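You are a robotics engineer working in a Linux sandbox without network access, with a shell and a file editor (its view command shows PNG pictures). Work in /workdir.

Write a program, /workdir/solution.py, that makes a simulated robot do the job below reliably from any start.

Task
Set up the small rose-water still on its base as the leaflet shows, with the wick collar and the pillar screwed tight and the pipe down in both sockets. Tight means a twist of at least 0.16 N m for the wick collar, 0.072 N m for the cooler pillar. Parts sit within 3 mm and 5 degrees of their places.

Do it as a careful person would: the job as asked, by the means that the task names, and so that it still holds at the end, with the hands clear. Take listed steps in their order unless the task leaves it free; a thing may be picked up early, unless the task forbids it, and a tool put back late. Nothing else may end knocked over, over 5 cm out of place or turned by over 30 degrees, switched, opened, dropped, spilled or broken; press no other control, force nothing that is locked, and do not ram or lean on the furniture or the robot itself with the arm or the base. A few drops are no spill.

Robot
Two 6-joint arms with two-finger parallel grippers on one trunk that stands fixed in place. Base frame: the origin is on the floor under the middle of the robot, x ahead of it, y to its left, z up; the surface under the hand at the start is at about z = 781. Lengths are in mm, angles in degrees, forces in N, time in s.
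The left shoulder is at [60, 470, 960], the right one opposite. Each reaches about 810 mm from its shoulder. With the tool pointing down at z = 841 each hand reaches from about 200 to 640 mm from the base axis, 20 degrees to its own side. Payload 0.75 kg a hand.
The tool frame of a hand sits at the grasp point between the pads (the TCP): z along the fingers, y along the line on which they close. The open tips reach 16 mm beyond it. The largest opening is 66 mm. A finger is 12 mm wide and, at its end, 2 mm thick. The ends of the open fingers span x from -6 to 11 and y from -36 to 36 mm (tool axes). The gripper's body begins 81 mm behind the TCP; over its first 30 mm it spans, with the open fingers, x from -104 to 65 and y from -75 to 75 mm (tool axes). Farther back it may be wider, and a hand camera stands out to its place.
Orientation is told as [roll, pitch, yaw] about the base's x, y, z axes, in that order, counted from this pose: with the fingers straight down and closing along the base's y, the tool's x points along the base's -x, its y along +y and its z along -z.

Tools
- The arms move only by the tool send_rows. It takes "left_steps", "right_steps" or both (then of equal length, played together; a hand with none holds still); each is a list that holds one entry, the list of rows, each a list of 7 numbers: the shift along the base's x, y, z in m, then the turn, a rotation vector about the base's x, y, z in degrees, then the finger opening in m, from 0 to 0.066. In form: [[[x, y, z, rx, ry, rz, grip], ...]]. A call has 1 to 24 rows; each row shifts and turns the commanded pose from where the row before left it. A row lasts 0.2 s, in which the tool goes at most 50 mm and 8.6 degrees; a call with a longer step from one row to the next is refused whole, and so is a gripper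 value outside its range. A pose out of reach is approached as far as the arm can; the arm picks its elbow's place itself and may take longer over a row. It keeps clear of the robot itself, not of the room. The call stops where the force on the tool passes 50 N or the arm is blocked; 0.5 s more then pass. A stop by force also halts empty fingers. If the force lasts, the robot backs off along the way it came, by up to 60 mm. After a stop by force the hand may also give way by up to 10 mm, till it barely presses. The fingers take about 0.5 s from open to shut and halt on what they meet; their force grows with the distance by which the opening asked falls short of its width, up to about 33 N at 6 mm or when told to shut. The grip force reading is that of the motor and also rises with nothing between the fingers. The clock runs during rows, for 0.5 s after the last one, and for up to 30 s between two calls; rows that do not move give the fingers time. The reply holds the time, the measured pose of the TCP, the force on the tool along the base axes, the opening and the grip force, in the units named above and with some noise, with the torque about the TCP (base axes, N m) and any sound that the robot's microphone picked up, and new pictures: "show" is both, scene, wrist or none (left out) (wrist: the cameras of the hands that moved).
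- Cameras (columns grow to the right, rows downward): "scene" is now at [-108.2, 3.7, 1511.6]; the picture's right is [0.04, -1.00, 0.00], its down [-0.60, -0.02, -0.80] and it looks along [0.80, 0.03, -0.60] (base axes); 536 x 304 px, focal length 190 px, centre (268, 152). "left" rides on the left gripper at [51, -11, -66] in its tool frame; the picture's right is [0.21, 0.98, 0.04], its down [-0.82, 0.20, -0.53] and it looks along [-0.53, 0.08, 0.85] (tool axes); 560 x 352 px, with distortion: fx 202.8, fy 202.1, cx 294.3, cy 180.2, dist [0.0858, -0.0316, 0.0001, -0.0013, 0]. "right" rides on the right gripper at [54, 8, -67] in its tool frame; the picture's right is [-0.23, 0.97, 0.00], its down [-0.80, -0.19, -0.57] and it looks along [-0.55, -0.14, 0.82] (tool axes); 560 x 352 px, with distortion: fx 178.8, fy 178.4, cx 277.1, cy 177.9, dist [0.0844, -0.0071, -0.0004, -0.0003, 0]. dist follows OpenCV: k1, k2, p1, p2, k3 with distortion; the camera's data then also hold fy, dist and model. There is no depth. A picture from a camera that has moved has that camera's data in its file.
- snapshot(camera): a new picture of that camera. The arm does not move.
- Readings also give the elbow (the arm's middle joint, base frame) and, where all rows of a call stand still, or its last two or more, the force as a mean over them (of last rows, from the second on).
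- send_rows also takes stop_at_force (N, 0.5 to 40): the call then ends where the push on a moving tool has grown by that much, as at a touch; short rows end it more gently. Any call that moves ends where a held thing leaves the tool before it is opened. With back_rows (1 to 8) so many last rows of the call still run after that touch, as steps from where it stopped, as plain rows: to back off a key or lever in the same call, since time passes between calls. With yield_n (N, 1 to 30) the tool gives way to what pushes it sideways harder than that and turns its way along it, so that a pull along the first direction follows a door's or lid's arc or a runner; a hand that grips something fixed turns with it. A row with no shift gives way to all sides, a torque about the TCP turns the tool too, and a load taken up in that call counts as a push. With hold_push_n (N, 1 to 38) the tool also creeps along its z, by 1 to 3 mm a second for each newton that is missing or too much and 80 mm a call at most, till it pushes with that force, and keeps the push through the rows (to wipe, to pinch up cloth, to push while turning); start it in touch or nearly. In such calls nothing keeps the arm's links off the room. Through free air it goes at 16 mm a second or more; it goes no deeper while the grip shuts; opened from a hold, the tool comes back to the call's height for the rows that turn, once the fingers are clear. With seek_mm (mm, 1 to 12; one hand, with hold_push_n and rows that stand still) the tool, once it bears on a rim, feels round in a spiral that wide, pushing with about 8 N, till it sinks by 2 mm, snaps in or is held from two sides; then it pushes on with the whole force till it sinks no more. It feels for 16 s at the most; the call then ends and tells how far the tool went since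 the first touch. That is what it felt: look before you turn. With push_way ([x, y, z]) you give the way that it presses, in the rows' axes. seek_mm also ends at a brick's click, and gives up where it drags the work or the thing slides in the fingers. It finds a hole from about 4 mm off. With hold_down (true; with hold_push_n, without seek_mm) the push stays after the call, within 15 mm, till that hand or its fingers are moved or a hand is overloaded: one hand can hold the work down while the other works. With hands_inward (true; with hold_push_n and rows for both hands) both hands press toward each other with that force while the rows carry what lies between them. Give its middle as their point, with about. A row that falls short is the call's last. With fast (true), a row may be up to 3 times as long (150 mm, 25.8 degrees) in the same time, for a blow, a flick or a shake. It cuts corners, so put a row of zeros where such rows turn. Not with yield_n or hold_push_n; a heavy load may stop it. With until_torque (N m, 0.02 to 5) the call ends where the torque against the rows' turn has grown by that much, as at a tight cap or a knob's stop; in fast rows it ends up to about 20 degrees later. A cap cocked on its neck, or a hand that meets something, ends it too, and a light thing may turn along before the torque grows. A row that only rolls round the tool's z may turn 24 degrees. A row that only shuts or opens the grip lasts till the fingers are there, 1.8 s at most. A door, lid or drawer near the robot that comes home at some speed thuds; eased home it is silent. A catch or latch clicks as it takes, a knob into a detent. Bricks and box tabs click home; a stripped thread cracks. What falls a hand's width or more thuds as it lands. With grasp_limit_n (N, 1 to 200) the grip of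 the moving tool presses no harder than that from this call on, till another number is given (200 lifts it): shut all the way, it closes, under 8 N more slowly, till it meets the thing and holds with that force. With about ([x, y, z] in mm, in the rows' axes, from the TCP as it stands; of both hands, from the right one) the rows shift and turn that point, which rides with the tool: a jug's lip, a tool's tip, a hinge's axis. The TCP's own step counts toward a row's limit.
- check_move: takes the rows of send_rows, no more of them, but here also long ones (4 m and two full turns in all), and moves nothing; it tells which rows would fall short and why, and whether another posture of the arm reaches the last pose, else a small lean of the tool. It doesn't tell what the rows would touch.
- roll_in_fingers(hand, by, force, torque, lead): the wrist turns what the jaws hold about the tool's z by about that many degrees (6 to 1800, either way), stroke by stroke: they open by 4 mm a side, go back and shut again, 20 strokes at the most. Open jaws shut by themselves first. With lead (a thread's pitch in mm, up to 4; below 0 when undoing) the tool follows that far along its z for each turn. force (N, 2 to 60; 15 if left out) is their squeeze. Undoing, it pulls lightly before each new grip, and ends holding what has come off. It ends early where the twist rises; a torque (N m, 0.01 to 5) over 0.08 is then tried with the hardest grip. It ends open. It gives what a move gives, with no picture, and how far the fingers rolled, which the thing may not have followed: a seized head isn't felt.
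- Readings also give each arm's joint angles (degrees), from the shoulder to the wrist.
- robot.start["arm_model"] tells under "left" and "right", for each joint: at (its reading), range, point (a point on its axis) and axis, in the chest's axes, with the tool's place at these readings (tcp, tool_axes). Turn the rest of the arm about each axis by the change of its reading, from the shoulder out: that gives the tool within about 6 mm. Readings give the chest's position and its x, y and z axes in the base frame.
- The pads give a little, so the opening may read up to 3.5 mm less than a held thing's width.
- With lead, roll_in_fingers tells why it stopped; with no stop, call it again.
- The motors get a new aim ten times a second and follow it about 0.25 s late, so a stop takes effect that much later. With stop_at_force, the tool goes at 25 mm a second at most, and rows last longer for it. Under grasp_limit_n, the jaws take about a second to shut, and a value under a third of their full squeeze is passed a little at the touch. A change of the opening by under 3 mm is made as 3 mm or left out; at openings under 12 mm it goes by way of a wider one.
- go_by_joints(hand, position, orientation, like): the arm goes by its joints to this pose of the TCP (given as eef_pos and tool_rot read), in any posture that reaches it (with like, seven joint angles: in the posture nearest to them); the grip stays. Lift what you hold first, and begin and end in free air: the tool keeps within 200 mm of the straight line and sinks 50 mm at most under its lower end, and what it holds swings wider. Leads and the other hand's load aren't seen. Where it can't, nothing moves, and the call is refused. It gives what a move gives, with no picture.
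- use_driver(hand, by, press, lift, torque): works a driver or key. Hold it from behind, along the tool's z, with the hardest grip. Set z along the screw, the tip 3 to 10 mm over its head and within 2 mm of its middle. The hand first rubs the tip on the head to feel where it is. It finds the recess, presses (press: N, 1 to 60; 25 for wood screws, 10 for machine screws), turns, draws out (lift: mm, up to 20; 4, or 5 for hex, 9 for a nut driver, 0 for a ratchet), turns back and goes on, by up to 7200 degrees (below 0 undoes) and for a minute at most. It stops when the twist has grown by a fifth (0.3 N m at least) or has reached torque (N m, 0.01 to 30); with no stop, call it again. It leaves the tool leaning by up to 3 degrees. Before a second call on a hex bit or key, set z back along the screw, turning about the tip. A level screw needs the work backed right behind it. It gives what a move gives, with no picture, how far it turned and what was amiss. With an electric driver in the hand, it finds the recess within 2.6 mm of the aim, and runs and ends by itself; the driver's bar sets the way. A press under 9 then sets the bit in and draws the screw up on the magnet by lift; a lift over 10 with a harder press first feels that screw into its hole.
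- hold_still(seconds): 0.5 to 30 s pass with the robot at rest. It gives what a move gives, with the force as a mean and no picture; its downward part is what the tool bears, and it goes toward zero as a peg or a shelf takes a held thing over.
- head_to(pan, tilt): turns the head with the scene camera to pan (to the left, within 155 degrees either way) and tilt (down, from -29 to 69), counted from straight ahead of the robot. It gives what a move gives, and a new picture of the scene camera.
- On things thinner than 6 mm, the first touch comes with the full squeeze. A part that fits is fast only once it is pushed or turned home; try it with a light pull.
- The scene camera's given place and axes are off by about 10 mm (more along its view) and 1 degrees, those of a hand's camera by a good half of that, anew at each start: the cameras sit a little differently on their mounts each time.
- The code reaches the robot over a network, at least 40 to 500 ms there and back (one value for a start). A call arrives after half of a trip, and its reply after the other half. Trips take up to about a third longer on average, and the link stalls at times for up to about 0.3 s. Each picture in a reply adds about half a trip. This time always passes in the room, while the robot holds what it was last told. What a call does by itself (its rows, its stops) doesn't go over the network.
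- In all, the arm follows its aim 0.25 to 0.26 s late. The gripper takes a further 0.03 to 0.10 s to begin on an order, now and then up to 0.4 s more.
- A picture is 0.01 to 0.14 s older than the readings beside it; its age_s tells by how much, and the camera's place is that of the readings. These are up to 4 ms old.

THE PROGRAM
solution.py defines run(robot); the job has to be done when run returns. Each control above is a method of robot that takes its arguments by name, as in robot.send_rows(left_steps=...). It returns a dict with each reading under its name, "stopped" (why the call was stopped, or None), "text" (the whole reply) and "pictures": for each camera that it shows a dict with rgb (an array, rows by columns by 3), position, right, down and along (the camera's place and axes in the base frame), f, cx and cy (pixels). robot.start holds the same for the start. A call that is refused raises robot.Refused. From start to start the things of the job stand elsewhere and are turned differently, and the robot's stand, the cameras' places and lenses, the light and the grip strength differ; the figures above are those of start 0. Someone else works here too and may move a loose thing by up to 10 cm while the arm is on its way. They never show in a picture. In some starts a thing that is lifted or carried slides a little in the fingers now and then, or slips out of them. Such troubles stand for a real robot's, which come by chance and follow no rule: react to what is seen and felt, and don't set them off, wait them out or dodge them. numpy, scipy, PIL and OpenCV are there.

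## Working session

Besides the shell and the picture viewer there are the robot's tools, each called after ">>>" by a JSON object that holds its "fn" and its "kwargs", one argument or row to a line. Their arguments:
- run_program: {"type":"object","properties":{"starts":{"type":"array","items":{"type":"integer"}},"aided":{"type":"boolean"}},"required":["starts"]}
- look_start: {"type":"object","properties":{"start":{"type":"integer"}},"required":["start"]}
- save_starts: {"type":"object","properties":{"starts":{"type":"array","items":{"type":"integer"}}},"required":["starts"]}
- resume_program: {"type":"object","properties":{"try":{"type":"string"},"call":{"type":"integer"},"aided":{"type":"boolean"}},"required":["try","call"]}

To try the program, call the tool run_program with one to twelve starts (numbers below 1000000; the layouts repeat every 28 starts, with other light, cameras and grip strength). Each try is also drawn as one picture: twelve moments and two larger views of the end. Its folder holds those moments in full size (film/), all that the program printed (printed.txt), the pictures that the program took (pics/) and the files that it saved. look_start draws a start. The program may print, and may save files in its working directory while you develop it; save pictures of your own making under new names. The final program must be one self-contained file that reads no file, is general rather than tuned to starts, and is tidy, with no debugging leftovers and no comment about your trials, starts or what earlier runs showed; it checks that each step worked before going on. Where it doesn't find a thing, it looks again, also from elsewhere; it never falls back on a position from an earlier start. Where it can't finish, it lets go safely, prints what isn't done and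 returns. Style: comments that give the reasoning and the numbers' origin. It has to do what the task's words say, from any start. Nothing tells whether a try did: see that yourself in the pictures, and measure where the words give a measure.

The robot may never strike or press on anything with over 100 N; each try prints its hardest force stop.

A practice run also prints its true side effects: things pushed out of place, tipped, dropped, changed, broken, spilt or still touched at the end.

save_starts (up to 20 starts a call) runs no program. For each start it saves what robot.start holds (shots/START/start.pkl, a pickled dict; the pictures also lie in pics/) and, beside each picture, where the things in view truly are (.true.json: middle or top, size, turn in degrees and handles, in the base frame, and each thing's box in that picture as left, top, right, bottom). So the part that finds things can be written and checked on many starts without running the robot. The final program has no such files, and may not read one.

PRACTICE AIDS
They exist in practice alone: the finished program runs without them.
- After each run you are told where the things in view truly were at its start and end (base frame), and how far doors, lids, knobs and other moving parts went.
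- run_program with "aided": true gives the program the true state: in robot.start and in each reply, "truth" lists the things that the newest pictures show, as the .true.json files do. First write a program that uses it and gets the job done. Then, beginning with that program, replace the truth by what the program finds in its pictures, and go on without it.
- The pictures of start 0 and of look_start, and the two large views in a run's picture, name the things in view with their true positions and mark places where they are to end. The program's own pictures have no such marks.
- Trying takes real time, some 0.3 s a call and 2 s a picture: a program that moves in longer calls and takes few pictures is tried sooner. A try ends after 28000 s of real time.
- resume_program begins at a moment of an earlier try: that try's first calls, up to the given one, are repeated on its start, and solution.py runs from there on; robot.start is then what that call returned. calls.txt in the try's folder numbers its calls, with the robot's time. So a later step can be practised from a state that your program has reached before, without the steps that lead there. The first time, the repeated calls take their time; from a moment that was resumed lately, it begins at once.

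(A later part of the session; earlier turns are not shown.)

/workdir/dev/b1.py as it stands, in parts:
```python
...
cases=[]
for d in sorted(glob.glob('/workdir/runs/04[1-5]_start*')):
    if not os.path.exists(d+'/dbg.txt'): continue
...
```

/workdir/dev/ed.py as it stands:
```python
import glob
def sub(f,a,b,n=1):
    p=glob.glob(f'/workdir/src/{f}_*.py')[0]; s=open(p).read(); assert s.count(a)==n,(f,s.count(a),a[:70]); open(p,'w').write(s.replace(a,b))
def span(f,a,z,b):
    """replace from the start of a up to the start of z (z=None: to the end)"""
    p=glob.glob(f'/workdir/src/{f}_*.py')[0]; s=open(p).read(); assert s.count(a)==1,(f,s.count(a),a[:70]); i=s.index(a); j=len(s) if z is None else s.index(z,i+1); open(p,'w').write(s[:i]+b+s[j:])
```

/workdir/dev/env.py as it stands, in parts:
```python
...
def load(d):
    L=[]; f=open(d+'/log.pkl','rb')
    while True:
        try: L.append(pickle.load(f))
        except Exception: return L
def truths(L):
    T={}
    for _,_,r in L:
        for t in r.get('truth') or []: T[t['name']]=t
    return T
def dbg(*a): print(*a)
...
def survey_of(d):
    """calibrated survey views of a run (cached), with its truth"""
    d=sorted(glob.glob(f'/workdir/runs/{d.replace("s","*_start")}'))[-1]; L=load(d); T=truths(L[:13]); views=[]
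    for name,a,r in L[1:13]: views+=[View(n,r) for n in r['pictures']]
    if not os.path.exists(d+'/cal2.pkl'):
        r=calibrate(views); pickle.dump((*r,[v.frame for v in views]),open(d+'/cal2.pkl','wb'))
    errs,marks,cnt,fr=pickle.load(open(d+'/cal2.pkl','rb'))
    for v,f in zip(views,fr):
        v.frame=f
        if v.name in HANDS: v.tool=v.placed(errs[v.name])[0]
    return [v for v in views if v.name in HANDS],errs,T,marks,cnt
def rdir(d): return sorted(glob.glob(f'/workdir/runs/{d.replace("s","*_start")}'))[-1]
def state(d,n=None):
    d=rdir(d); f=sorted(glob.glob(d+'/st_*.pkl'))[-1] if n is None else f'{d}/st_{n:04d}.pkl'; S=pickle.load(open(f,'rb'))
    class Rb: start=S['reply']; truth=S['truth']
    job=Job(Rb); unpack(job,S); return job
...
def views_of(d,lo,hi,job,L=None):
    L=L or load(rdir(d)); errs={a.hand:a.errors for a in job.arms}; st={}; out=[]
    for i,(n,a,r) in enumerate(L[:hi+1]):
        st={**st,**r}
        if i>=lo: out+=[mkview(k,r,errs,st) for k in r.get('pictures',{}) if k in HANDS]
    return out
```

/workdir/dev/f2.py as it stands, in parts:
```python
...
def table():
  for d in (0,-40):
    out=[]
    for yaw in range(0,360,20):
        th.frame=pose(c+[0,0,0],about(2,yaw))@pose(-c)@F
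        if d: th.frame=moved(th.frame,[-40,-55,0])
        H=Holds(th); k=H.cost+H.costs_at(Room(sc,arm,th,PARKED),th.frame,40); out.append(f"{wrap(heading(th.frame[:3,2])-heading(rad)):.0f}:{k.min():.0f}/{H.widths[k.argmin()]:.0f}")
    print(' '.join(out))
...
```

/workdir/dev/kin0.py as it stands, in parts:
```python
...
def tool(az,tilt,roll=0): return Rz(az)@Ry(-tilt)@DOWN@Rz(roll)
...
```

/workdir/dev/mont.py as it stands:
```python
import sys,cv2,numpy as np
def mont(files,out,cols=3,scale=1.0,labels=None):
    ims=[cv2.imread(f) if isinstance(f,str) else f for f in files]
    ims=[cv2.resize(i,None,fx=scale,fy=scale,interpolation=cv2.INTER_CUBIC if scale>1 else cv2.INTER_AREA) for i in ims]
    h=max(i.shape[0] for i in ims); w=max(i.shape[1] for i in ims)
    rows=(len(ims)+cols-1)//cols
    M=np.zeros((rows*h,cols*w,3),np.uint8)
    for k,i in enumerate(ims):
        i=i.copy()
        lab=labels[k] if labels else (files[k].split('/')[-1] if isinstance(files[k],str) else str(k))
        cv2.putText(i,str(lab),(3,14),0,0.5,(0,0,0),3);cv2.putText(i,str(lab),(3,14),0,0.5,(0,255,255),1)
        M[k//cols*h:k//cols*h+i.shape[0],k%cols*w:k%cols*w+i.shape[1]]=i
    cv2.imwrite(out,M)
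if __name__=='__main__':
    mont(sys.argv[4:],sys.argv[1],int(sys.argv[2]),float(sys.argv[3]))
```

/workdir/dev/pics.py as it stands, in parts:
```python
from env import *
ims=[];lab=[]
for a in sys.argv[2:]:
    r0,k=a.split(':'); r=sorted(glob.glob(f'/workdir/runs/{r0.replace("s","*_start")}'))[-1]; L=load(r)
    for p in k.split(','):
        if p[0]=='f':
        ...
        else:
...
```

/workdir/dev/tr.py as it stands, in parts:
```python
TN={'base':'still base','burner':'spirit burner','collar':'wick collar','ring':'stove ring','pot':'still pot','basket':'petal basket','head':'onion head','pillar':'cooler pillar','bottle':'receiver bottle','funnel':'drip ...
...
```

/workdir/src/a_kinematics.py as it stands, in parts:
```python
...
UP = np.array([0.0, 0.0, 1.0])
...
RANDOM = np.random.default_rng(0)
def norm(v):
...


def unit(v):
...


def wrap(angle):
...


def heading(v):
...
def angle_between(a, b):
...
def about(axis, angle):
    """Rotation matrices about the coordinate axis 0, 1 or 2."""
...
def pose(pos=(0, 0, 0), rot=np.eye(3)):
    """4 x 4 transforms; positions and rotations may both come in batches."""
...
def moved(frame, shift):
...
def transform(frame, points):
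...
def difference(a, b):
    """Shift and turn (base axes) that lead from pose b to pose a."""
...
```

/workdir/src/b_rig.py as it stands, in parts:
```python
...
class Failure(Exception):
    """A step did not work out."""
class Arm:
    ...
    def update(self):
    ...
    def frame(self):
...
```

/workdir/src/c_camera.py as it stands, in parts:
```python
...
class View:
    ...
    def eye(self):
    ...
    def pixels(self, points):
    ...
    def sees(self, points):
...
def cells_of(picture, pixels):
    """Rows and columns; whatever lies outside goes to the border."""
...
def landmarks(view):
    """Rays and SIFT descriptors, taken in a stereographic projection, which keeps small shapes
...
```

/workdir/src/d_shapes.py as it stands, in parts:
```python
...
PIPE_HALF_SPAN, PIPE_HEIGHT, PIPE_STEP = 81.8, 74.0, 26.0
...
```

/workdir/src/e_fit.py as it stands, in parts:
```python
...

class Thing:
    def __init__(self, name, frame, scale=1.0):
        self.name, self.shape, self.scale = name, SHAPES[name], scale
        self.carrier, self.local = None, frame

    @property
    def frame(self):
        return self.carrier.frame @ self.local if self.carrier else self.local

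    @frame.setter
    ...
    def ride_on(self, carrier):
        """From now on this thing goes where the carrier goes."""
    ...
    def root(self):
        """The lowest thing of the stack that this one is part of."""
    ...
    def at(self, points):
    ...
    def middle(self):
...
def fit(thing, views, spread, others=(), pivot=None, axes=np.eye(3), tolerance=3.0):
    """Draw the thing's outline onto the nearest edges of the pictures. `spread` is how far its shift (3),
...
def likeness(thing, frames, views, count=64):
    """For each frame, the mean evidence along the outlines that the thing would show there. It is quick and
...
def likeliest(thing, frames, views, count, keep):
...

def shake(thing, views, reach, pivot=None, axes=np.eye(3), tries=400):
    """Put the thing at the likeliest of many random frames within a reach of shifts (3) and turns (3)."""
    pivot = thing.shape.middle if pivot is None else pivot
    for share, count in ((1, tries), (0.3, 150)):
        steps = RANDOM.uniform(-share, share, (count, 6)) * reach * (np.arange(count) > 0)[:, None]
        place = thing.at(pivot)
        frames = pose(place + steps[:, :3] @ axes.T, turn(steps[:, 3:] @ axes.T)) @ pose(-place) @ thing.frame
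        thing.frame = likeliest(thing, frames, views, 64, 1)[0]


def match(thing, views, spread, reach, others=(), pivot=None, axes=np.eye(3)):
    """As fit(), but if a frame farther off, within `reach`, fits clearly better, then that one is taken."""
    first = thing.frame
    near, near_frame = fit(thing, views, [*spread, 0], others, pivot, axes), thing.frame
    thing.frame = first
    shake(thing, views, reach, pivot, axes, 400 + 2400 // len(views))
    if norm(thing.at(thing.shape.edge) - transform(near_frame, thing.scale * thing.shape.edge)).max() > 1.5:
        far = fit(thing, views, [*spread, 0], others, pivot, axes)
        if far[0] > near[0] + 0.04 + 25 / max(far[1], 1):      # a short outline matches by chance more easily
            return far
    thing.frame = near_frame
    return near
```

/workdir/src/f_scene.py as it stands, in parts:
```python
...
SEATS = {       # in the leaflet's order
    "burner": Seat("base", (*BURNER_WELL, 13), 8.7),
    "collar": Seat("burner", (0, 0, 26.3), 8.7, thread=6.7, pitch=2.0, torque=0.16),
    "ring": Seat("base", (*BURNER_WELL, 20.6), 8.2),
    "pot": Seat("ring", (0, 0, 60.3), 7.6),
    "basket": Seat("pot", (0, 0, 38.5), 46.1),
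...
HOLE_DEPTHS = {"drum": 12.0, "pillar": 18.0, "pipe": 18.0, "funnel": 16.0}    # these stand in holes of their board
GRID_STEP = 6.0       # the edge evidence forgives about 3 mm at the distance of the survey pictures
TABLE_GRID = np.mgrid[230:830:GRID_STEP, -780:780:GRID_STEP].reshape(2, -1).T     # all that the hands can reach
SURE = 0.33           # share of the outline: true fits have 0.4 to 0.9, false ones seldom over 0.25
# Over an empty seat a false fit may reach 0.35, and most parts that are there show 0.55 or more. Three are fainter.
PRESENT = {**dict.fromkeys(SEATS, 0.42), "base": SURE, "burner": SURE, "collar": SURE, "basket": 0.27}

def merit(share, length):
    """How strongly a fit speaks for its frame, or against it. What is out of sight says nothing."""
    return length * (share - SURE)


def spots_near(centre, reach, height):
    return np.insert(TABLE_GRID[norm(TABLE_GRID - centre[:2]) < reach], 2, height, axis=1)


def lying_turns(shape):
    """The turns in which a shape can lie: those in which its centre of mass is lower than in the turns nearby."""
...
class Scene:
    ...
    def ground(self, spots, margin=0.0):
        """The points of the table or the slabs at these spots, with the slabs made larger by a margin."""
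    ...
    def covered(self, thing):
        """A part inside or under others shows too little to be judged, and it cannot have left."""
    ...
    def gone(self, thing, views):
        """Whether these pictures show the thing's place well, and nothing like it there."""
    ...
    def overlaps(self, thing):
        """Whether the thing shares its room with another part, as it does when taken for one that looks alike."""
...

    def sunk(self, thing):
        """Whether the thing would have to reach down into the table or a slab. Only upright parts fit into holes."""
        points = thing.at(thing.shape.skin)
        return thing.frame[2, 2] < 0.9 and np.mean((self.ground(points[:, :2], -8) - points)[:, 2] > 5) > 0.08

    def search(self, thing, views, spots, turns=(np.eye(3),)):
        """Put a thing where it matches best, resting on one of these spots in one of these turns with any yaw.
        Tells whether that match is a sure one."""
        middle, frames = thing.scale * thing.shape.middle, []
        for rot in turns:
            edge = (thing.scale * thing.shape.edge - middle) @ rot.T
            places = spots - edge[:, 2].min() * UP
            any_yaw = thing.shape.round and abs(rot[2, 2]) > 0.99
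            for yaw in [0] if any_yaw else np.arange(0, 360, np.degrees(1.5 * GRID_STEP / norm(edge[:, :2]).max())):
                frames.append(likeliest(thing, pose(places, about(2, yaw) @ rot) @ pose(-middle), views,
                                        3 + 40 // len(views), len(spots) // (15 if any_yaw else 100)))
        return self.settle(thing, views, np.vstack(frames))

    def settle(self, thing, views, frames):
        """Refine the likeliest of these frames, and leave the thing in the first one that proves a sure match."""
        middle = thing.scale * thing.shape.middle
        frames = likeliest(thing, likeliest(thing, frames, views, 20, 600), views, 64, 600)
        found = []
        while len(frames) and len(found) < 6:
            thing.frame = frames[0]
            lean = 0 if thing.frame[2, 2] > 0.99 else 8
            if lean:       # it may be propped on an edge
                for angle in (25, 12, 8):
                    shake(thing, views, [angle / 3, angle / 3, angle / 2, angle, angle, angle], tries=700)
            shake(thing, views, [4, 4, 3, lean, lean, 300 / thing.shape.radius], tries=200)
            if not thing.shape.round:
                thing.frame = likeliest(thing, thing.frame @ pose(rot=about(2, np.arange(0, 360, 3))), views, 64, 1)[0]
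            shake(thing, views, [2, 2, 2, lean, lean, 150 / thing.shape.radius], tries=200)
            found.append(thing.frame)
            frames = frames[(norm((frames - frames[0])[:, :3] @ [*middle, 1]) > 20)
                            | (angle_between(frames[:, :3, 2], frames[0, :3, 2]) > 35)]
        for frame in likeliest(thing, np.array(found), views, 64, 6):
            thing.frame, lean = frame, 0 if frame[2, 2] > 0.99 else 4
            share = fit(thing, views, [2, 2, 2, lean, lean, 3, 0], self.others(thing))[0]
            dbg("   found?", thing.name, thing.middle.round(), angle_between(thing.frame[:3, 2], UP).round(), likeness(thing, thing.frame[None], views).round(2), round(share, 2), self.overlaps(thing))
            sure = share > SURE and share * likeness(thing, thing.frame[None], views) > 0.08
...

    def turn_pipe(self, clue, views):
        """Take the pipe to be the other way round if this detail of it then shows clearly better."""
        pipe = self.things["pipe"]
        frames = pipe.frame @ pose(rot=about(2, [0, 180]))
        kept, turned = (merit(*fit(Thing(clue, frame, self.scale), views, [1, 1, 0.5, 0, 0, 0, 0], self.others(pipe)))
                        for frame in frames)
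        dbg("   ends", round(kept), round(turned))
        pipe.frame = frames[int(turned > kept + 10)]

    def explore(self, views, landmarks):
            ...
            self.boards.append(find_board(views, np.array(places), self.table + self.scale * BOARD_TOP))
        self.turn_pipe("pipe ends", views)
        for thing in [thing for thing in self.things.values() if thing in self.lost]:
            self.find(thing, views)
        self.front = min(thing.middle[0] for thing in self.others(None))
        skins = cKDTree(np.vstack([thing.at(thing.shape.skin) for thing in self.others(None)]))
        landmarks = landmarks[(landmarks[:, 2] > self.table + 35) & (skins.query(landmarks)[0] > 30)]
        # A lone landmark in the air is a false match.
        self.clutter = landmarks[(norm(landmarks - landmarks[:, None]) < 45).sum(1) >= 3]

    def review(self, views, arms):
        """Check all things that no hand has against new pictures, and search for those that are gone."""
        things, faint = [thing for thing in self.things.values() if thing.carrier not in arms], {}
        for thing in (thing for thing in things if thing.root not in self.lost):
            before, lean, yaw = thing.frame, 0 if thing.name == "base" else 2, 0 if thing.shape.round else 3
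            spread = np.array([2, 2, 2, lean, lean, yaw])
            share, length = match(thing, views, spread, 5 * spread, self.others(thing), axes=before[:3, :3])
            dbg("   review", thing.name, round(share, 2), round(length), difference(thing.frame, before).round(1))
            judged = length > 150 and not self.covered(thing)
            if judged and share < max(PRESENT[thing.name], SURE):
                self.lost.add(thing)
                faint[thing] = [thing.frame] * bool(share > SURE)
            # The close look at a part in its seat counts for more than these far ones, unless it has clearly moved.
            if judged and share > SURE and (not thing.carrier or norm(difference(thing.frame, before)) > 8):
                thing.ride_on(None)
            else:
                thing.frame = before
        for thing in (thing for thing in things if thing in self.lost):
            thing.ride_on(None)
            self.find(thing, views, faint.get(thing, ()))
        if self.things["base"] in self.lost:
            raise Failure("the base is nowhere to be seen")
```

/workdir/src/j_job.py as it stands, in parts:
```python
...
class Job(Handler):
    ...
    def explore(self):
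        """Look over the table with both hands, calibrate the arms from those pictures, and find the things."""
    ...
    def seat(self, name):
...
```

```bash
cd /workdir/dev; python3 - <<'EOF'
from env import *
L=load(rdir('045s60')); last=None
for i,(n,a,r) in enumerate(L):
    for t in r.get('truth') or []:
        c=t.get('centre') or t.get('top') or t.get('middle')
        if 'scale' in t['name'] and (last is None or norm(np.subtract(c,last))>8): last=c; print(i,c)
EOF
cd ..; awk '/^== recover pipe call 981/{p=1} /^== seat pipe call 1090/{exit} p&&/found|inhand|grip|FAIL|^pipe/' runs/045_start60/dbg.txt | tr -s ' ' | cut -c1-90 | head -34; cd dev; python3 pics.py 0.9 045s60:1031-1044,1091-1094
```

```text
8 [735.0, 237.0, 795.0]
46 [834.0, 212.0, 785.0]
93 [735.0, 237.0, 795.0]
272 [834.0, 212.0, 785.0]
457 [735.0, 237.0, 795.0]
481 [834.0, 212.0, 785.0]
701 [735.0, 237.0, 795.0]
825 [834.0, 212.0, 785.0]
944 [735.0, 237.0, 795.0]
949 [834.0, 212.0, 785.0]
1000 [735.0, 237.0, 795.0]
1000 [834.0, 212.0, 785.0]
1001 [735.0, 237.0, 795.0]
1001 [834.0, 212.0, 785.0]
1030 [735.0, 237.0, 795.0]
1031 [834.0, 212.0, 785.0]
1032 [735.0, 237.0, 795.0]
1032 [834.0, 212.0, 785.0]
1033 [735.0, 237.0, 795.0]
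1033 [834.0, 212.0, 785.0]
1034 [735.0, 237.0, 795.0]
1034 [834.0, 212.0, 785.0]
1035 [735.0, 237.0, 795.0]
1035 [834.0, 212.0, 785.0]
1036 [735.0, 237.0, 795.0]
1036 [834.0, 212.0, 785.0]
1037 [735.0, 237.0, 795.0]
1037 [834.0, 212.0, 785.0]
1038 [735.0, 237.0, 795.0]
1038 [834.0, 212.0, 785.0]
1039 [737.0, 236.0, 797.0]
1039 [835.0, 210.0, 786.0]
1040 [740.0, 230.0, 836.0]
1040 [836.0, 209.0, 805.0]
1041 [740.0, 230.0, 836.0]
1041 [836.0, 209.0, 805.0]
1042 [649.0, 263.0, 1041.0]
1042 [686.0, 274.0, 946.0]
1043 [423.0, 475.0, 1184.0]
1043 [428.0, 469.0, 1082.0]
1044 [426.0, 473.0, 1142.0]
1044 [427.0, 463.0, 1040.0]
1045 [574.0, 271.0, 816.0]
1045 [512.0, 351.0, 803.0]
1046 [574.0, 271.0, 816.0]
1047 [512.0, 351.0, 803.0]
1047 [574.0, 271.0, 816.0]
1048 [512.0, 351.0, 803.0]
1048 [574.0, 271.0, 816.0]
1049 [512.0, 351.0, 803.0]
1049 [574.0, 271.0, 816.0]
1050 [512.0, 351.0, 803.0]
1050 [574.0, 271.0, 816.0]
1051 [512.0, 351.0, 803.0]
1051 [574.0, 271.0, 816.0]
1052 [512.0, 351.0, 803.0]
1054 [574.0, 271.0, 816.0]
1054 [512.0, 351.0, 803.0]
1055 [574.0, 271.0, 816.0]
1056 [512.0, 351.0, 803.0]
1056 [574.0, 271.0, 816.0]
1057 [512.0, 351.0, 803.0]
1057 [574.0, 271.0, 816.0]
1058 [512.0, 351.0, 803.0]
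1058 [574.0, 271.0, 816.0]
1059 [512.0, 351.0, 803.0]
1060 [574.0, 271.0, 816.0]
1060 [512.0, 351.0, 803.0]
1061 [574.0, 271.0, 816.0]
1062 [512.0, 351.0, 803.0]
1062 [574.0, 271.0, 816.0]
1063 [512.0, 351.0, 803.0]
1137 [574.0, 271.0, 816.0]
1138 [512.0, 351.0, 803.0]
1138 [574.0, 271.0, 816.0]
1139 [512.0, 351.0, 803.0]
1141 [574.0, 271.0, 816.0]
1142 [512.0, 351.0, 803.0]
1143 [574.0, 271.0, 816.0]
1144 [512.0, 351.0, 803.0]
1145 [574.0, 271.0, 816.0]
1146 [512.0, 351.0, 803.0]
1147 [574.0, 271.0, 816.0]
1147 [512.0, 351.0, 803.0]
1148 [574.0, 271.0, 816.0]
1148 [512.0, 351.0, 803.0]
1149 [574.0, 271.0, 816.0]
1149 [512.0, 351.0, 803.0]
1150 [574.0, 271.0, 816.0]
1151 [512.0, 351.0, 803.0]
1151 [574.0, 271.0, 816.0]
1152 [512.0, 351.0, 803.0]
1197 [574.0, 271.0, 816.0]
1197 [512.0, 351.0, 803.0]
1198 [574.0, 271.0, 816.0]
1198 [512.0, 351.0, 803.0]
 found? pipe [ 666. -769. 819.] 0.0 [0.11] 0.39 False
 found? pipe [482. 620. 818.] 0.0 [0.1] 0.39 False
 found? pipe [367. 516. 819.] 0.0 [0.11] 0.34 False
 found? pipe [473. 669. 821.] 0.0 [0.1] 0.32 False
 found? pipe [ 717. -511. 817.] 0.0 [0.1] 0.24 False
 found? pipe [ 236. -576. 815.] 0.0 [0.08] 0.23 False
 found? pipe [787. 262. 785.] 81.0 [0.2] 0.47 False
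 found? pipe [ 407. -254. 820.] 0.0 [0.08] 0.23 False
 found? pipe [ 561. -438. 821.] 0.0 [0.06] 0.18 False
 found? pipe [535. -0. 820.] 0.0 [0.07] 0.09 True
 found? pipe [ 456. -271. 820.] 0.0 [0.06] 0.2 False
 found? pipe [ 313. -347. 818.] 0.0 [0.05] 0.12 False
 found? pipe [ 477. -115. 816.] 0.0 [0.05] 0.14 True
pipe 124.0 [('left', 17, 44), ('right', 17, 119)]
 grip 16.7 17.1 33.3
 inhand pipe 0.29 273 [-6.7 0.4 -1.8 1.2 -5.4 -2.9]
 inhand pipe 0.45 228 [-25. 2.3 -10.3 -4.6 -28.1 -0.1]
FAIL pipe the pipe has slipped out of the fingers 1042
 found? pipe [ 707. -565. 821.] 0.0 [0.12] 0.28 False
 found? pipe [ 651. -749. 816.] 0.0 [0.1] 0.21 False
 found? pipe [ 707. -539. 820.] 0.0 [0.1] 0.3 False
 found? pipe [475. 632. 818.] 0.0 [0.09] 0.33 False
 found? pipe [ 619. -732. 817.] 0.0 [0.09] 0.23 False
 found? pipe [ 604. -766. 814.] 0.0 [0.08] 0.21 False
 found? pipe [ 691. -491. 772.] 52.0 [0.2] 0.56 False
 found? pipe [468. -68. 805.] 85.0 [0.2] 0.59 False
 found? pipe [ 453. -510. 822.] 0.0 [0.08] 0.17 False
 found? pipe [ 429. -522. 818.] 0.0 [0.07] 0.19 False
 found? pipe [ 477. -512. 819.] 0.0 [0.07] 0.19 False
 found? pipe [ 474. -192. 818.] 0.0 [0.05] 0.17 False
 found? pipe [438. -62. 818.] 0.0 [0.06] 0.12 True
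 found? pipe [ 302. -380. 818.] 0.0 [0.05] 0.14 False
```

View /workdir/dev/m1.png

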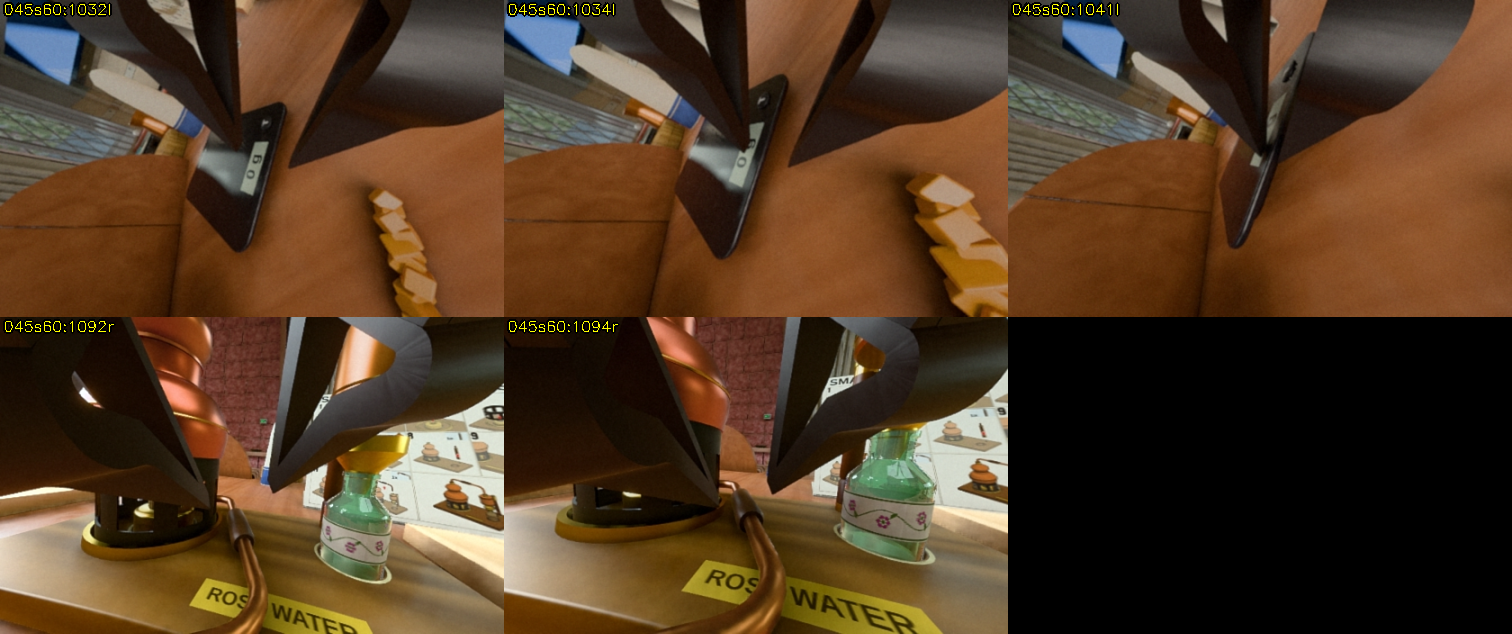

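```bash
cd /workdir; cat > dev/t11.py <<'EOF'
from env import *
import env; env.dbg=lambda *a:0
def colour(thing, views):
    points = thing.at(thing.shape.skin[::5])
    near = sorted((v for v in views if v.sees(thing.middle[None])[0]), key=lambda v: norm(v.eye - thing.middle))[:5]
    if not near: return np.full(3,np.nan)
    rgb = np.vstack([v.rgb[cells_of(v.free, v.pixels(points[v.sees(points)]))] for v in near]) + 10.0
    return np.r_[np.median(np.log(rgb[:, :2] / rgb[:, 1:]), 0), np.log(np.median(rgb.mean(1)))]
D={n:[] for n in SEATS}; A={n:[] for n in SEATS}
for d in sorted(glob.glob('/workdir/runs/04[1-5]_start*')):
    if not os.path.exists(d+'/dbg.txt'): continue
    marks=[(l.split()[1],int(l.split()[-3])) for l in open(d+'/dbg.txt') if l.startswith('== ')]
    name=os.path.basename(d).replace('_start','s'); L=load(d); job=state(name,marks[0][1]); V=views_of(name,1,12,job,L)
    c0={n:colour(job.scene.things[n],V) for n in SEATS}
    for n in SEATS: A[n].append(c0[n]-(c0['burner'] if n=='funnel' else 0))
    for (w,a),(w2,b) in zip(marks,marks[1:]):
        if w!='recover' or b-a<20: continue
        job=state(name,b); V=views_of(name,max(a,b-46),b,job,L); T=truths(L[:b+1])
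        for n in SEATS:
            t=job.scene.things[n]
            if t in job.scene.lost or t.carrier: continue
            c=colour(t,V)-c0[n]; err=norm(t.middle-T[TN[n]]['centre'])
            if err>25: print('FALSE',name,b,n,c.round(2))
            elif np.isfinite(c).all():
                D[n].append(c)
                if t.frame[2,2]<.95: print('lying',name,b,n,c.round(2))
    del L
for n in SEATS: print(n,len(D[n]),'abs',np.mean(A[n],0).round(2),np.std(A[n],0).round(2),'diff max',np.abs(D[n]).max(0).round(2),np.std(D[n],0).round(2))
EOF
cd dev; python3 t11.py 2>&1 | tr -s ' ' | awk '!s[$1 $2 $4]++' | tail -42
```

```text
lying 041s15 392 funnel [0.01 0.05 0.04]
lying 041s16 1222 pipe [ 0.08 0.07 -0.32]
lying 041s17 107 funnel [ 0.03 0.14 -0.09]
lying 041s21 1240 pipe [ 0.15 0.27 -0.3 ]
lying 042s2 506 funnel [-0.01 -0.07 0.07]
lying 042s23 707 pot [ 0.02 -0.13 0.08]
lying 042s23 707 basket [ 0.29 0.55 -0.22]
FALSE 042s23 747 basket [ 0.16 0.48 -0.14]
lying 042s26 124 burner [ 0.04 0.19 -0.17]
lying 043s31 448 burner [-0.07 -0.33 -0.05]
lying 043s31 448 funnel [ 0.01 0.1 -0.02]
FALSE 043s31 672 head [-0.74 -0.96 0.96]
lying 043s52 1050 pipe [ 0.08 0.11 -0.16]
lying 045s30 137 burner [-0.04 -0.29 0.1 ]
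lying 045s30 137 funnel [-0. 0.01 -0.03]
FALSE 045s30 188 head [-0.15 -0.44 -0.26]
lying 045s45 110 funnel [ 0.01 0.07 -0.01]
FALSE 045s48 601 burner [ 0.12 -1.04 0.08]
FALSE 045s48 650 collar [-0.01 0.01 -0.32]
FALSE 045s60 1029 pipe [ 0.08 -0.07 -0.52]
lying 045s60 1090 pipe [ 0.03 0.27 -0.3 ]
FALSE 045s72 422 pipe [ 0.39 -0.41 -0.67]
FALSE 045s74 360 funnel [-0.31 -0.29 0.43]
lying 045s80 471 basket [-0.16 0.04 0.08]
lying 045s80 1214 pipe [ 0.09 -0. 0.07]
burner 13 abs [0.29 1.05 4.66] [0.08 0.28 0.14] diff max [0.21 0.33 0.28] [0.09 0.19 0.15]
collar 16 abs [0.05 0.11 5.14] [0.04 0.06 0.16] diff max [0.03 0.05 0.05] [0.01 0.01 0.02]
ring 34 abs [0.24 0.41 4.16] [0.08 0.11 0.18] diff max [0.22 0.31 0.51] [0.06 0.09 0.15]
pot 39 abs [0.6 0.88 4.43] [0.11 0.26 0.14] diff max [0.34 0.85 0.41] [0.1 0.19 0.12]
basket 45 abs [0.28 0.05 4.83] [0.09 0.06 0.16] diff max [0.29 0.55 1.29] [0.11 0.09 0.23]
head 43 abs [0.58 0.99 4.53] [0.08 0.29 0.16] diff max [0.24 0.67 0.19] [0.07 0.18 0.05]
pillar 46 abs [0.38 0.62 4.53] [0.08 0.2 0.17] diff max [0.26 0.29 0.35] [0.05 0.07 0.09]
bottle 56 abs [-0.01 0.28 5.06] [0.05 0.07 0.15] diff max [0.32 0.17 0.52] [0.06 0.05 0.1 ]
funnel 51 abs [ 0.07 0.04 -0.09] [0.1 0.38 0.19] diff max [0.04 0.47 0.15] [0.01 0.12 0.06]
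drum 64 abs [0.5 1.2 4.6] [0.07 0.26 0.15] diff max [0.21 1. 0.25] [0.05 0.18 0.06]
pipe 79 abs [0.44 0.48 4.67] [0.09 0.12 0.17] diff max [0.33 0.44 0.55] [0.07 0.1 0.12]
```

```bash
cd /workdir; cat > dev/t12.py <<'EOF'
# regression: review() on all recorded stock-takings. usage: t12.py k n (shard) | t12.py 045s60:981
from env import *
import env; env.dbg=lambda *a:0
jobs=[]
for d in sorted(glob.glob('/workdir/runs/0[4-9]*_start*')):
    if not os.path.exists(d+'/dbg.txt') or d<'/workdir/runs/041': continue
    marks=[(l.split()[1],int(l.split()[-3]),l.split()[2]) for l in open(d+'/dbg.txt') if l.startswith('== ')]
    name=os.path.basename(d).replace('_start','s')
    jobs+=[(name,a,b,n) for (w,a,n),(w2,b,_) in zip(marks,marks[1:]) if w=='recover' and b-a>20 and w2 not in('recover','end')][:4]
if ':' in sys.argv[1]:
    jobs=[j for j in jobs if f'{j[0]}:{j[1]}' in sys.argv[1:]]
    if os.environ.get('V'): env.dbg=lambda *a: print(*a) if os.environ['V'] in a else 0
else: jobs=jobs[int(sys.argv[1])::int(sys.argv[2])]
ok=0; T0=time.time()
for name,a,b,step in jobs:
    L=load(rdir(name)); job=state(name,a); after=state(name,b); sc=job.scene; T=truths(L[:b+1]); t0=time.time()
    free=[x.hand for x in after.arms if not x.load]
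    V=[v for v in views_of(name,max(a,b-23*len(free)),b,job,L) if v.name in free]; del L
    for n,t in sc.things.items():
        if t.carrier in job.arms and after.scene.things[n].carrier not in after.arms: t.ride_on(None); sc.lost.add(t)
    was={n:t.middle for n,t in sc.things.items()}
    try: sc.review(V,job.arms,*[sc.things[step]][:sc.review.__code__.co_argcount-3])
    except Failure as f: print(name,a,f); continue
    out=[]
    for n,t in sc.things.items():
        if t.root.carrier: continue
        c=np.array(T[TN[n]]['centre']); err=norm(t.middle-c); dt=abs(angle_between(t.frame[:3,2],UP)-T[TN[n]]['tilt'])
        if t in sc.lost:
            if c[2]>700: out.append(f"{n} LOST {c.astype(int)} t{T[TN[n]]['tilt']}")
        elif err>20 or dt>20: out.append(f"{n} FALSE {t.middle.astype(int)} true {c.astype(int)} dt {dt:.0f}")
        elif norm(was[n]-c)>25: ok+=1
    if out: print(f'{name}:{a}',len(V),'; '.join(out),round(time.time()-t0),flush=True)
print('cases',len(jobs),'refound',ok,'time',round(time.time()-T0))
EOF
cd dev; (OMP_NUM_THREADS=1 timeout 570 python3 t12.py 0 2 > o1.txt 2>&1 & OMP_NUM_THREADS=1 timeout 570 python3 t12.py 1 2 > o2.txt 2>&1; wait); sort o1.txt o2.txt | tr -s ' ' | cut -c1-170
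```

```text
041s12:166 11 collar FALSE [ 655 -712 794] true [493 183 977] dt 66 33
041s16:1172 22 head LOST [448 141 825] t100; pipe FALSE [823 344 797] true [478 10 809] dt 21 80
041s16:1222 22 head LOST [448 141 825] t100 26
042s23:657 22 head LOST [948 -95 810] t120 24
042s23:718 11 basket FALSE [542 10 926] true [722 333 976] dt 4; head FALSE [808 506 807] true [948 -95 810] dt 35 12
042s23:769 22 basket FALSE [ 734 -479 805] true [546 5 929] dt 128; head LOST [948 -95 810] t120 23
043s31:155 11 collar FALSE [789 317 803] true [ 517 -159 1044] dt 125 8
043s31:279 11 collar FALSE [785 317 803] true [ 477 -168 1040] dt 127 7
043s31:382 21 burner FALSE [531 143 799] true [378 15 812] dt 83; collar FALSE [529 142 818] true [396 28 812] dt 83 20
043s31:604 11 collar LOST [601 149 927] t29 8
043s52:889 22 pipe LOST [334 253 793] t107 67
043s52:946 22 pipe LOST [334 253 793] t107 64
045s30:160 11 head FALSE [ 829 -259 830] true [ 681 -324 840] dt 65 14
045s48:425 11 collar FALSE [813 -51 802] true [ 640 -254 1015] dt 87 9
045s48:553 22 burner FALSE [515 134 797] true [-63 433 30] dt 124; collar FALSE [513 134 818] true [-78 440 17] dt 124 23
045s48:603 22 burner FALSE [516 133 796] true [-63 433 30] dt 124; collar FALSE [821 396 786] true [-78 440 17] dt 49 15
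045s48:650 22 burner FALSE [516 133 796] true [-63 433 30] dt 122; collar FALSE [822 393 792] true [-78 440 17] dt 19 5
```

```bash
cd /workdir/dev; cat > e1.py <<'EOF'
from ed import *
span('e','def shake(','def match(','''def scattered(thing, frames, reach, pivot=None, axes=np.eye(3)):
    """These frames, each shifted (3) and turned about the pivot (3) at random within a reach."""
    steps = RANDOM.uniform(-1, 1, (len(frames), 6)) * reach
    places = frames[:, :3] @ [*thing.scale * (thing.shape.middle if pivot is None else pivot), 1]
    rots = axes @ about(0, steps[:, 3]) @ about(1, steps[:, 4]) @ about(2, steps[:, 5]) @ axes.T
    return pose(places + steps[:, :3] @ axes.T, rots) @ pose(-places) @ frames


def contenders(thing, frames, views, keep):
    """The likeliest frames, leaving out those that are within 12 mm of a better one."""
    frames, kept = likeliest(thing, likeliest(thing, frames, views, 16, 200 + 5 * keep), views, 64, len(frames)), []
    marks = thing.shape.middle + thing.shape.radius * np.array([UP, -UP, [not thing.shape.round, 0, 0]])
    while len(frames) and len(kept) < keep:
        kept.append(frames[0])
        frames = frames[norm(transform(frames - frames[0], marks)).max(1) > 12]
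    return np.array(kept)


def breed(thing, frames, views, reach, pivot=None, axes=np.eye(3)):
    """Narrow many rough frames down to a few good ones, by scattering the contenders less widely in each round."""
    for share, keep in ((1, 200), (0.7, 120), (0.45, 60), (0.3, 30), (0.2, 15), (0.12, 10)):
        frames = contenders(thing, frames, views, keep)
        brood = np.repeat(frames, 25 + 1000 // keep, 0)
        frames = np.vstack([frames, scattered(thing, brood, share * np.array(reach), pivot, axes)])
    return contenders(thing, frames, views, 6)


def merit(share, length):
    """How strongly a fit speaks for its frame, or against it. What is out of sight says nothing."""
    return length * (share - SURE)


''')
sub('e','''    shake(thing, views, reach, pivot, axes, 400 + 2400 // len(views))
''','''    for share, count in ((1, 400 + 2400 // len(views)), (0.3, 150)):
        frames = scattered(thing, np.array([thing.frame] * count), share * np.array(reach), pivot, axes)
        thing.frame = likeliest(thing, np.array([thing.frame, *frames]), views, 64, 1)[0]
''')
sub('e','''class Thing:
''','''SURE = 0.33       # the share of an outline that pictures bear out: 0.4 to 0.9 in true fits, seldom over 0.25 in false ones


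class Thing:
''')
open('../src/e_fit.py','a').write('''

def match_load(arm, views, others):
    """As match(), over all the ways in which a load can slide, pivot and roll between the pads."""
    thing, before, pinch, across = arm.load, arm.load.frame, arm.pinch, arm.tool[:3, 1]
    section, roll = (before[:3, 0], 180) if thing.name == "pipe" else (before[:3, 2], 12)
    side = unit(np.cross(across, section))
    axes, spread = np.c_[side, across, np.cross(side, across)], np.array([2.5, 1.5, 2.5, 1, 2.5, 4])
    reaches = [14, 4, 25, 3, 80, roll] * np.where([1, 0, 1, 0, 1, 1], RANDOM.uniform(0.1, 1, (40000, 6)), 1)
    frames = scattered(thing, np.array([before] * len(reaches)), reaches, pinch, axes)
    starts, trials = [before, *breed(thing, frames, views, 3 * spread, pinch, axes)], []
    # Highlights run along the edges of bright metal and catch a fit, so the best one is nudged again and again.
    for k in range(60):
        thing.frame = starts[k] if k < len(starts) else scattered(thing, thing.frame[None], spread, pinch, axes)[0]
        result = fit(thing, views, [*spread, 0], others, pinch, axes, 2)
        trials.append((merit(*result) - min(norm(difference(thing.frame, before)[3:]), 25), result, thing.frame))
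        _, result, thing.frame = max(trials, key=lambda trial: trial[0])
    return result
''')
sub('f','''SURE = 0.33           # share of the outline: true fits have 0.4 to 0.9, false ones seldom over 0.25
''','')
span('f','def merit(','def spots_near','')
span('f','    def sunk(','    def turn_pipe','''    def sunk(self, thing):
        """Whether the thing would have to reach down into the table or a slab. Only upright parts fit into holes."""
        points = thing.at(thing.shape.skin)
        depth = 5 + HOLE_DEPTHS.get(thing.name, 8) * (thing.frame[2, 2] > 0.9)
        return thing.name != "base" and np.mean((self.ground(points[:, :2], -8) - points)[:, 2] > depth) > 0.05

    def search(self, thing, views, spots, turns=(np.eye(3),)):
        """Put a thing where it matches best, resting on one of these spots in one of these turns with any yaw.
        Returns the credit of that match."""
        middle, frames = thing.scale * thing.shape.middle, []
        for rot in turns:
            edge = (thing.scale * thing.shape.edge - middle) @ rot.T
            places = spots - edge[:, 2].min() * UP
            any_yaw = thing.shape.round and abs(rot[2, 2]) > 0.99
            for yaw in [0] if any_yaw else np.arange(0, 360, np.degrees(1.5 * GRID_STEP / norm(edge[:, :2]).max())):
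                frames.append(likeliest(thing, pose(places, about(2, yaw) @ rot) @ pose(-middle), views,
                                        3 + 40 // len(views) + 20000 // (len(spots) + 1000),
                                        50 + len(spots) // (15 if any_yaw else 100)))
        return self.settle(thing, views, np.vstack(frames)) if len(spots) else 0

    def settle(self, thing, views, frames):
        """Put a thing into the best frame that can be had near these, and return its credit."""
        lean = 0 if frames[:, 2, 2].min() > 0.99 else 1       # what does not stand may be propped on an edge
        reach = np.maximum([6, 6, 4, 0, 0, 400 / thing.shape.radius], lean * np.array([9, 9, 12, 22, 22, 22]))
        trials = []
        for frame in breed(thing, frames, views, reach):
            spins = about(2, np.arange(0, 1 if thing.shape.round else 360, 3))
            thing.frame = likeliest(thing, frame @ pose(rot=spins), views, 64, 1)[0]
            trials.append((self.credit(thing, views), thing.frame))
        credit, thing.frame = max(trials, key=lambda trial: trial[0])
        return credit

    def credit(self, thing, views):
        """Fit a thing and rate the match: 0.12 or more for most true ones, and 0 if it is unsure or impossible."""
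        lean = 0 if thing.frame[2, 2] > 0.99 else 4
        share = fit(thing, views, [2, 2, 2, lean, lean, 3, 0], self.others(thing))[0]
        credit = share * likeness(thing, thing.frame[None], views)[0]
        if credit > 0.06: dbg("   found?", thing.name, thing.middle.round(), angle_between(thing.frame[:3, 2], UP).round(), round(credit, 3), round(share, 2), self.overlaps(thing), self.sunk(thing))  # dbg
        return credit * (share > SURE and credit > 0.08 and not self.overlaps(thing) and not self.sunk(thing))

    def find(self, thing, views):
        """Look for a thing, however it may stand or lie: round its last place, caught on its seat, and all over the table."""
        self.lost.add(thing)
        was, middle, trials = thing.frame, thing.middle, []

        def note(credit):
            # A plain underside matches more easily than a top with faint details. Most things stay upright, and near.
            credit *= (1.35 if thing.frame[2, 2] > 0.99 else 1) / (1 + min(norm((thing.middle - middle)[:2]) / 600, 0.6))
            trials.append((credit, thing.frame))

        if thing.name == "base":
            note(self.search(thing, views, spots_near(middle, 260, self.table)))
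        else:
            note(self.credit(thing, views))
            depth = SEATS[thing.name].depth / 2 + 4
            caught = np.array([moved(self.seat(thing.name), (depth - 3) * UP)] * 8000)
            if norm(thing.middle[:2] - caught[0, :2, 3]) < 60:
                note(0.7 * self.settle(thing, views, scattered(thing, caught, [15, 15, depth, 30, 30, 30])))
            for grid in (spots_near(middle, 170, 0)[:, :2], TABLE_GRID):
                spots = np.unique(np.vstack([self.ground(grid, margin) for margin in (-15, 15)]), axis=0)
                note(self.search(thing, views, spots))
                note(self.search(thing, views, spots, lying_turns(thing.shape)))
                if thing.name in HOLE_DEPTHS:
                    note(self.search(thing, views, spots[spots[:, 2] > self.table] - HOLE_DEPTHS[thing.name] * UP))
                if max(credit for credit, _ in trials) > 0.2:
                    break
        credit, thing.frame = max([(0.07, was), *trials], key=lambda trial: trial[0])
        dbg("   find", thing.name, np.round([trial[0] for trial in trials], 2))
        if credit > 0.07:
            self.lost.remove(thing)
            self.turn_over(thing, views)

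    def turn_over(self, thing, views):
        """A part that lies on its side may also match end for end. Tells whether that way has proved clearly better."""
        if not thing.shape.round or abs(thing.frame[2, 2]) > 0.8:
            return False
        spread, others = np.array([2, 2, 2, 4, 4, 4]), self.others(thing)
        kept, frame = merit(*match(thing, views, spread, 2.5 * spread, others)), thing.frame
        ends = np.outer(np.arange(0, 4 * thing.shape.middle[2]), UP)
        thing.frame = likeliest(thing, frame @ pose(ends, about(0, 180)), views, 64, 1)[0]
        turned = merit(*match(thing, views, spread, 2.5 * spread, others))
        dbg("   over", thing.name, round(kept), round(turned))
        if turned > kept + 10 + 0.05 * abs(kept) and not self.sunk(thing):
            return True
        thing.frame = frame
        return False

''')
span('f','    def review(',None,'''    def review(self, views, arms, sought):
        """Check all things that no hand has against new pictures, and search for those that are gone."""
        things = [thing for thing in self.things.values() if thing.carrier not in arms]
        for thing in (thing for thing in things if thing.root not in self.lost):
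            before, lean, yaw = thing.frame, 0 if thing.name == "base" else 2, 0 if thing.shape.round else 3
            spread = np.array([2, 2, 2, lean, lean, yaw])
            share, length = match(thing, views, spread, 5 * spread, self.others(thing), axes=before[:3, :3])
            dbg("   review", thing.name, round(share, 2), round(length), difference(thing.frame, before).round(1))
            # A thing that is hardly in sight is taken to have stayed, except the one that was not got hold of.
            benefit = -25 if thing is sought and not thing.carrier else 40
            if length * (share - max(PRESENT[thing.name], SURE)) + benefit < 0 and not self.covered(thing):
                self.lost.add(thing)
            # The close look at a part in its seat counts for more than these far ones, unless it has clearly moved.
            seen = merit(share, length) > 15 and not self.covered(thing)
            if seen and (not thing.carrier or norm(difference(thing.frame, before)) > 8):
                thing.ride_on(None)
            else:
                thing.frame = before
        for thing in (thing for thing in things if thing in self.lost):
            thing.ride_on(None)
            self.find(thing, views)
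        if self.things["base"] in self.lost:
            raise Failure("the base is nowhere to be seen")
''')
sub('f','''        self.clutter = landmarks[(norm(landmarks - landmarks[:, None]) < 45).sum(1) >= 3]
''','''        post = self.things["pipe"].at([-PIPE_HALF_SPAN, 0, 22])
        self.clutter = np.vstack([landmarks[(norm(landmarks - landmarks[:, None]) < 45).sum(1) >= 3], post])
''')
EOF
python3 e1.py; cat > t13.py <<'EOF'
# regression: explore() on recorded surveys. usage: t13.py k n | names
from env import *
import env; env.dbg=lambda *a: print(*a) if os.environ.get('V') in [x for x in a if isinstance(x,str)] else 0
ds=[os.path.basename(d).replace('_start','s') for d in sorted(glob.glob('/workdir/runs/0[4-9]*_start*')) if os.path.exists(d+'/cal2.pkl')][::-1]
ds=sys.argv[1:] if 's' in sys.argv[1] else ds[int(sys.argv[1])::int(sys.argv[2])]
T0=time.time()
for d in ds:
    V,errs,T,marks,cnt=survey_of(d); sc=Scene(); out=[]
    if not T: continue
    try: sc.explore(V,marks)
    except Failure as f: print(d,f); continue
    off=np.median([t.middle-T[TN[n]]['centre'] for n,t in sc.things.items()],0)
    for n,t in sc.things.items():
        tt=T[TN[n]]; e=t.middle-tt['centre']-off; dt=abs(angle_between(t.frame[:3,2],UP)-tt['tilt']); dy=0 if t.shape.round else abs(wrap(heading(t.frame[:3,0])-tt['yaw']))
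        if t in sc.lost: out.append(n+' LOST')
        elif norm(e)>12 or dt>10 or dy>5: out.append(f'{n} {e.round()} dt {dt:.0f} dy {dy:.0f}')
    if out: print(d,'; '.join(out),flush=True)
print('done',len(ds),round(time.time()-T0))
EOF
python3 - <<'EOF'
s=open('t12.py').read()
s=s.replace("    was={","    job.rig.reply=after.rig.reply; [x.update() for x in job.arms]\n    was={").replace("os.environ['V'] in a else","os.environ['V'] in [x for x in a if isinstance(x,str)] else")
open('t12.py','w').write(s)
EOF
(V=pipe OMP_NUM_THREADS=1 timeout 570 python3 t12.py 045s60:981 043s52:889 041s16:1172 045s30:86 > o1.txt 2>&1 & V=funnel OMP_NUM_THREADS=1 timeout 570 python3 t13.py 045s74 045s72 > o2.txt 2>&1; wait); cat o1.txt o2.txt | tr -s ' ' | cut -c1-150 | grep -v "True" | head -50
```

```text
 review pipe 0.17 2231 [ 1.6 -0.4 -0.5 -0.5 -0.2 0.4]
 found? pipe [476. 14. 810.] 78.0 0.154 0.6 False False
 found? pipe [477. 13. 807.] 73.0 0.159 0.59 False False
 found? pipe [476. 14. 812.] 82.0 0.152 0.58 False False
 found? pipe [477. 10. 808.] 69.0 0.136 0.55 False False
 found? pipe [476. 14. 813.] 84.0 0.141 0.58 False False
 found? pipe [478. 11. 802.] 63.0 0.131 0.55 False False
 found? pipe [825. 344. 797.] 96.0 0.11 0.47 False False
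 found? pipe [829. 341. 793.] 95.0 0.1 0.43 False False
 found? pipe [832. 344. 793.] 98.0 0.105 0.45 False False
 found? pipe [820. 345. 800.] 103.0 0.097 0.41 False False
 found? pipe [831. 344. 795.] 102.0 0.095 0.43 False False
 find pipe [-0. 0. 0. 0.14 0. 0. 0.07 0. ]
 found? pipe [335. 258. 792.] 107.0 0.131 0.56 False False
 found? pipe [336. 258. 791.] 104.0 0.131 0.54 False False
 found? pipe [336. 258. 792.] 106.0 0.138 0.56 False False
 found? pipe [336. 258. 791.] 102.0 0.126 0.53 False False
 found? pipe [333. 255. 797.] 115.0 0.094 0.47 False False
 found? pipe [335. 258. 794.] 111.0 0.135 0.55 False False
 found? pipe [829. 596. 786.] 107.0 0.074 0.39 False False
 found? pipe [835. 600. 784.] 105.0 0.066 0.39 False False
 found? pipe [828. 596. 782.] 99.0 0.063 0.37 False False
 found? pipe [819. 590. 791.] 108.0 0.069 0.39 False False
 found? pipe [815. 584. 788.] 100.0 0.063 0.39 False False
 found? pipe [825. 601. 794.] 107.0 0.063 0.36 False False
 find pipe [-0. 0. 0.11 0. 0. 0. 0. ]
 review pipe 0.15 2178 [-1. 0.6 2.3 0.6 -0.7 0.5]
 found? pipe [468. -68. 805.] 86.0 0.119 0.62 False False
 found? pipe [467. -68. 807.] 88.0 0.106 0.6 False False
 found? pipe [469. -67. 803.] 82.0 0.11 0.6 False False
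 found? pipe [467. -68. 809.] 93.0 0.093 0.57 False False
 found? pipe [468. -68. 805.] 86.0 0.118 0.62 False False
 found? pipe [468. -67. 806.] 87.0 0.116 0.62 False False
 found? pipe [790. 261. 785.] 87.0 0.086 0.46 False False
 found? pipe [787. 268. 784.] 80.0 0.089 0.45 False False
 found? pipe [780. 263. 789.] 81.0 0.098 0.44 False False
 found? pipe [816. 153. 785.] 90.0 0.079 0.43 False False
 found? pipe [781. 260. 790.] 87.0 0.089 0.45 False False
 found? pipe [791. 261. 788.] 94.0 0.083 0.43 False False
 find pipe [-0. 0. 0. 0.11 0. 0. 0.06 0. ]
cases 3 refound 4 time 258
 found? funnel [ 337. -237. 789.] 63.0 0.263 0.69 False False
 find funnel [0. 0. 0. 0. 0. 0.16 0. ]
 over funnel 685 45
 found? funnel [ 411. -262. 807.] 0.0 0.255 0.64 False False
 found? funnel [ 416. -257. 807.] 26.0 0.177 0.52 False False
 found? funnel [ 410. -259. 808.] 11.0 0.197 0.55 False False
 found? funnel [ 414. -263. 805.] 16.0 0.16 0.48 False False
 found? funnel [ 411. -262. 807.] 0.0 0.256 0.64 False False
 find funnel [-0. 0. 0. 0. 0.22 0.12 0.22]
```

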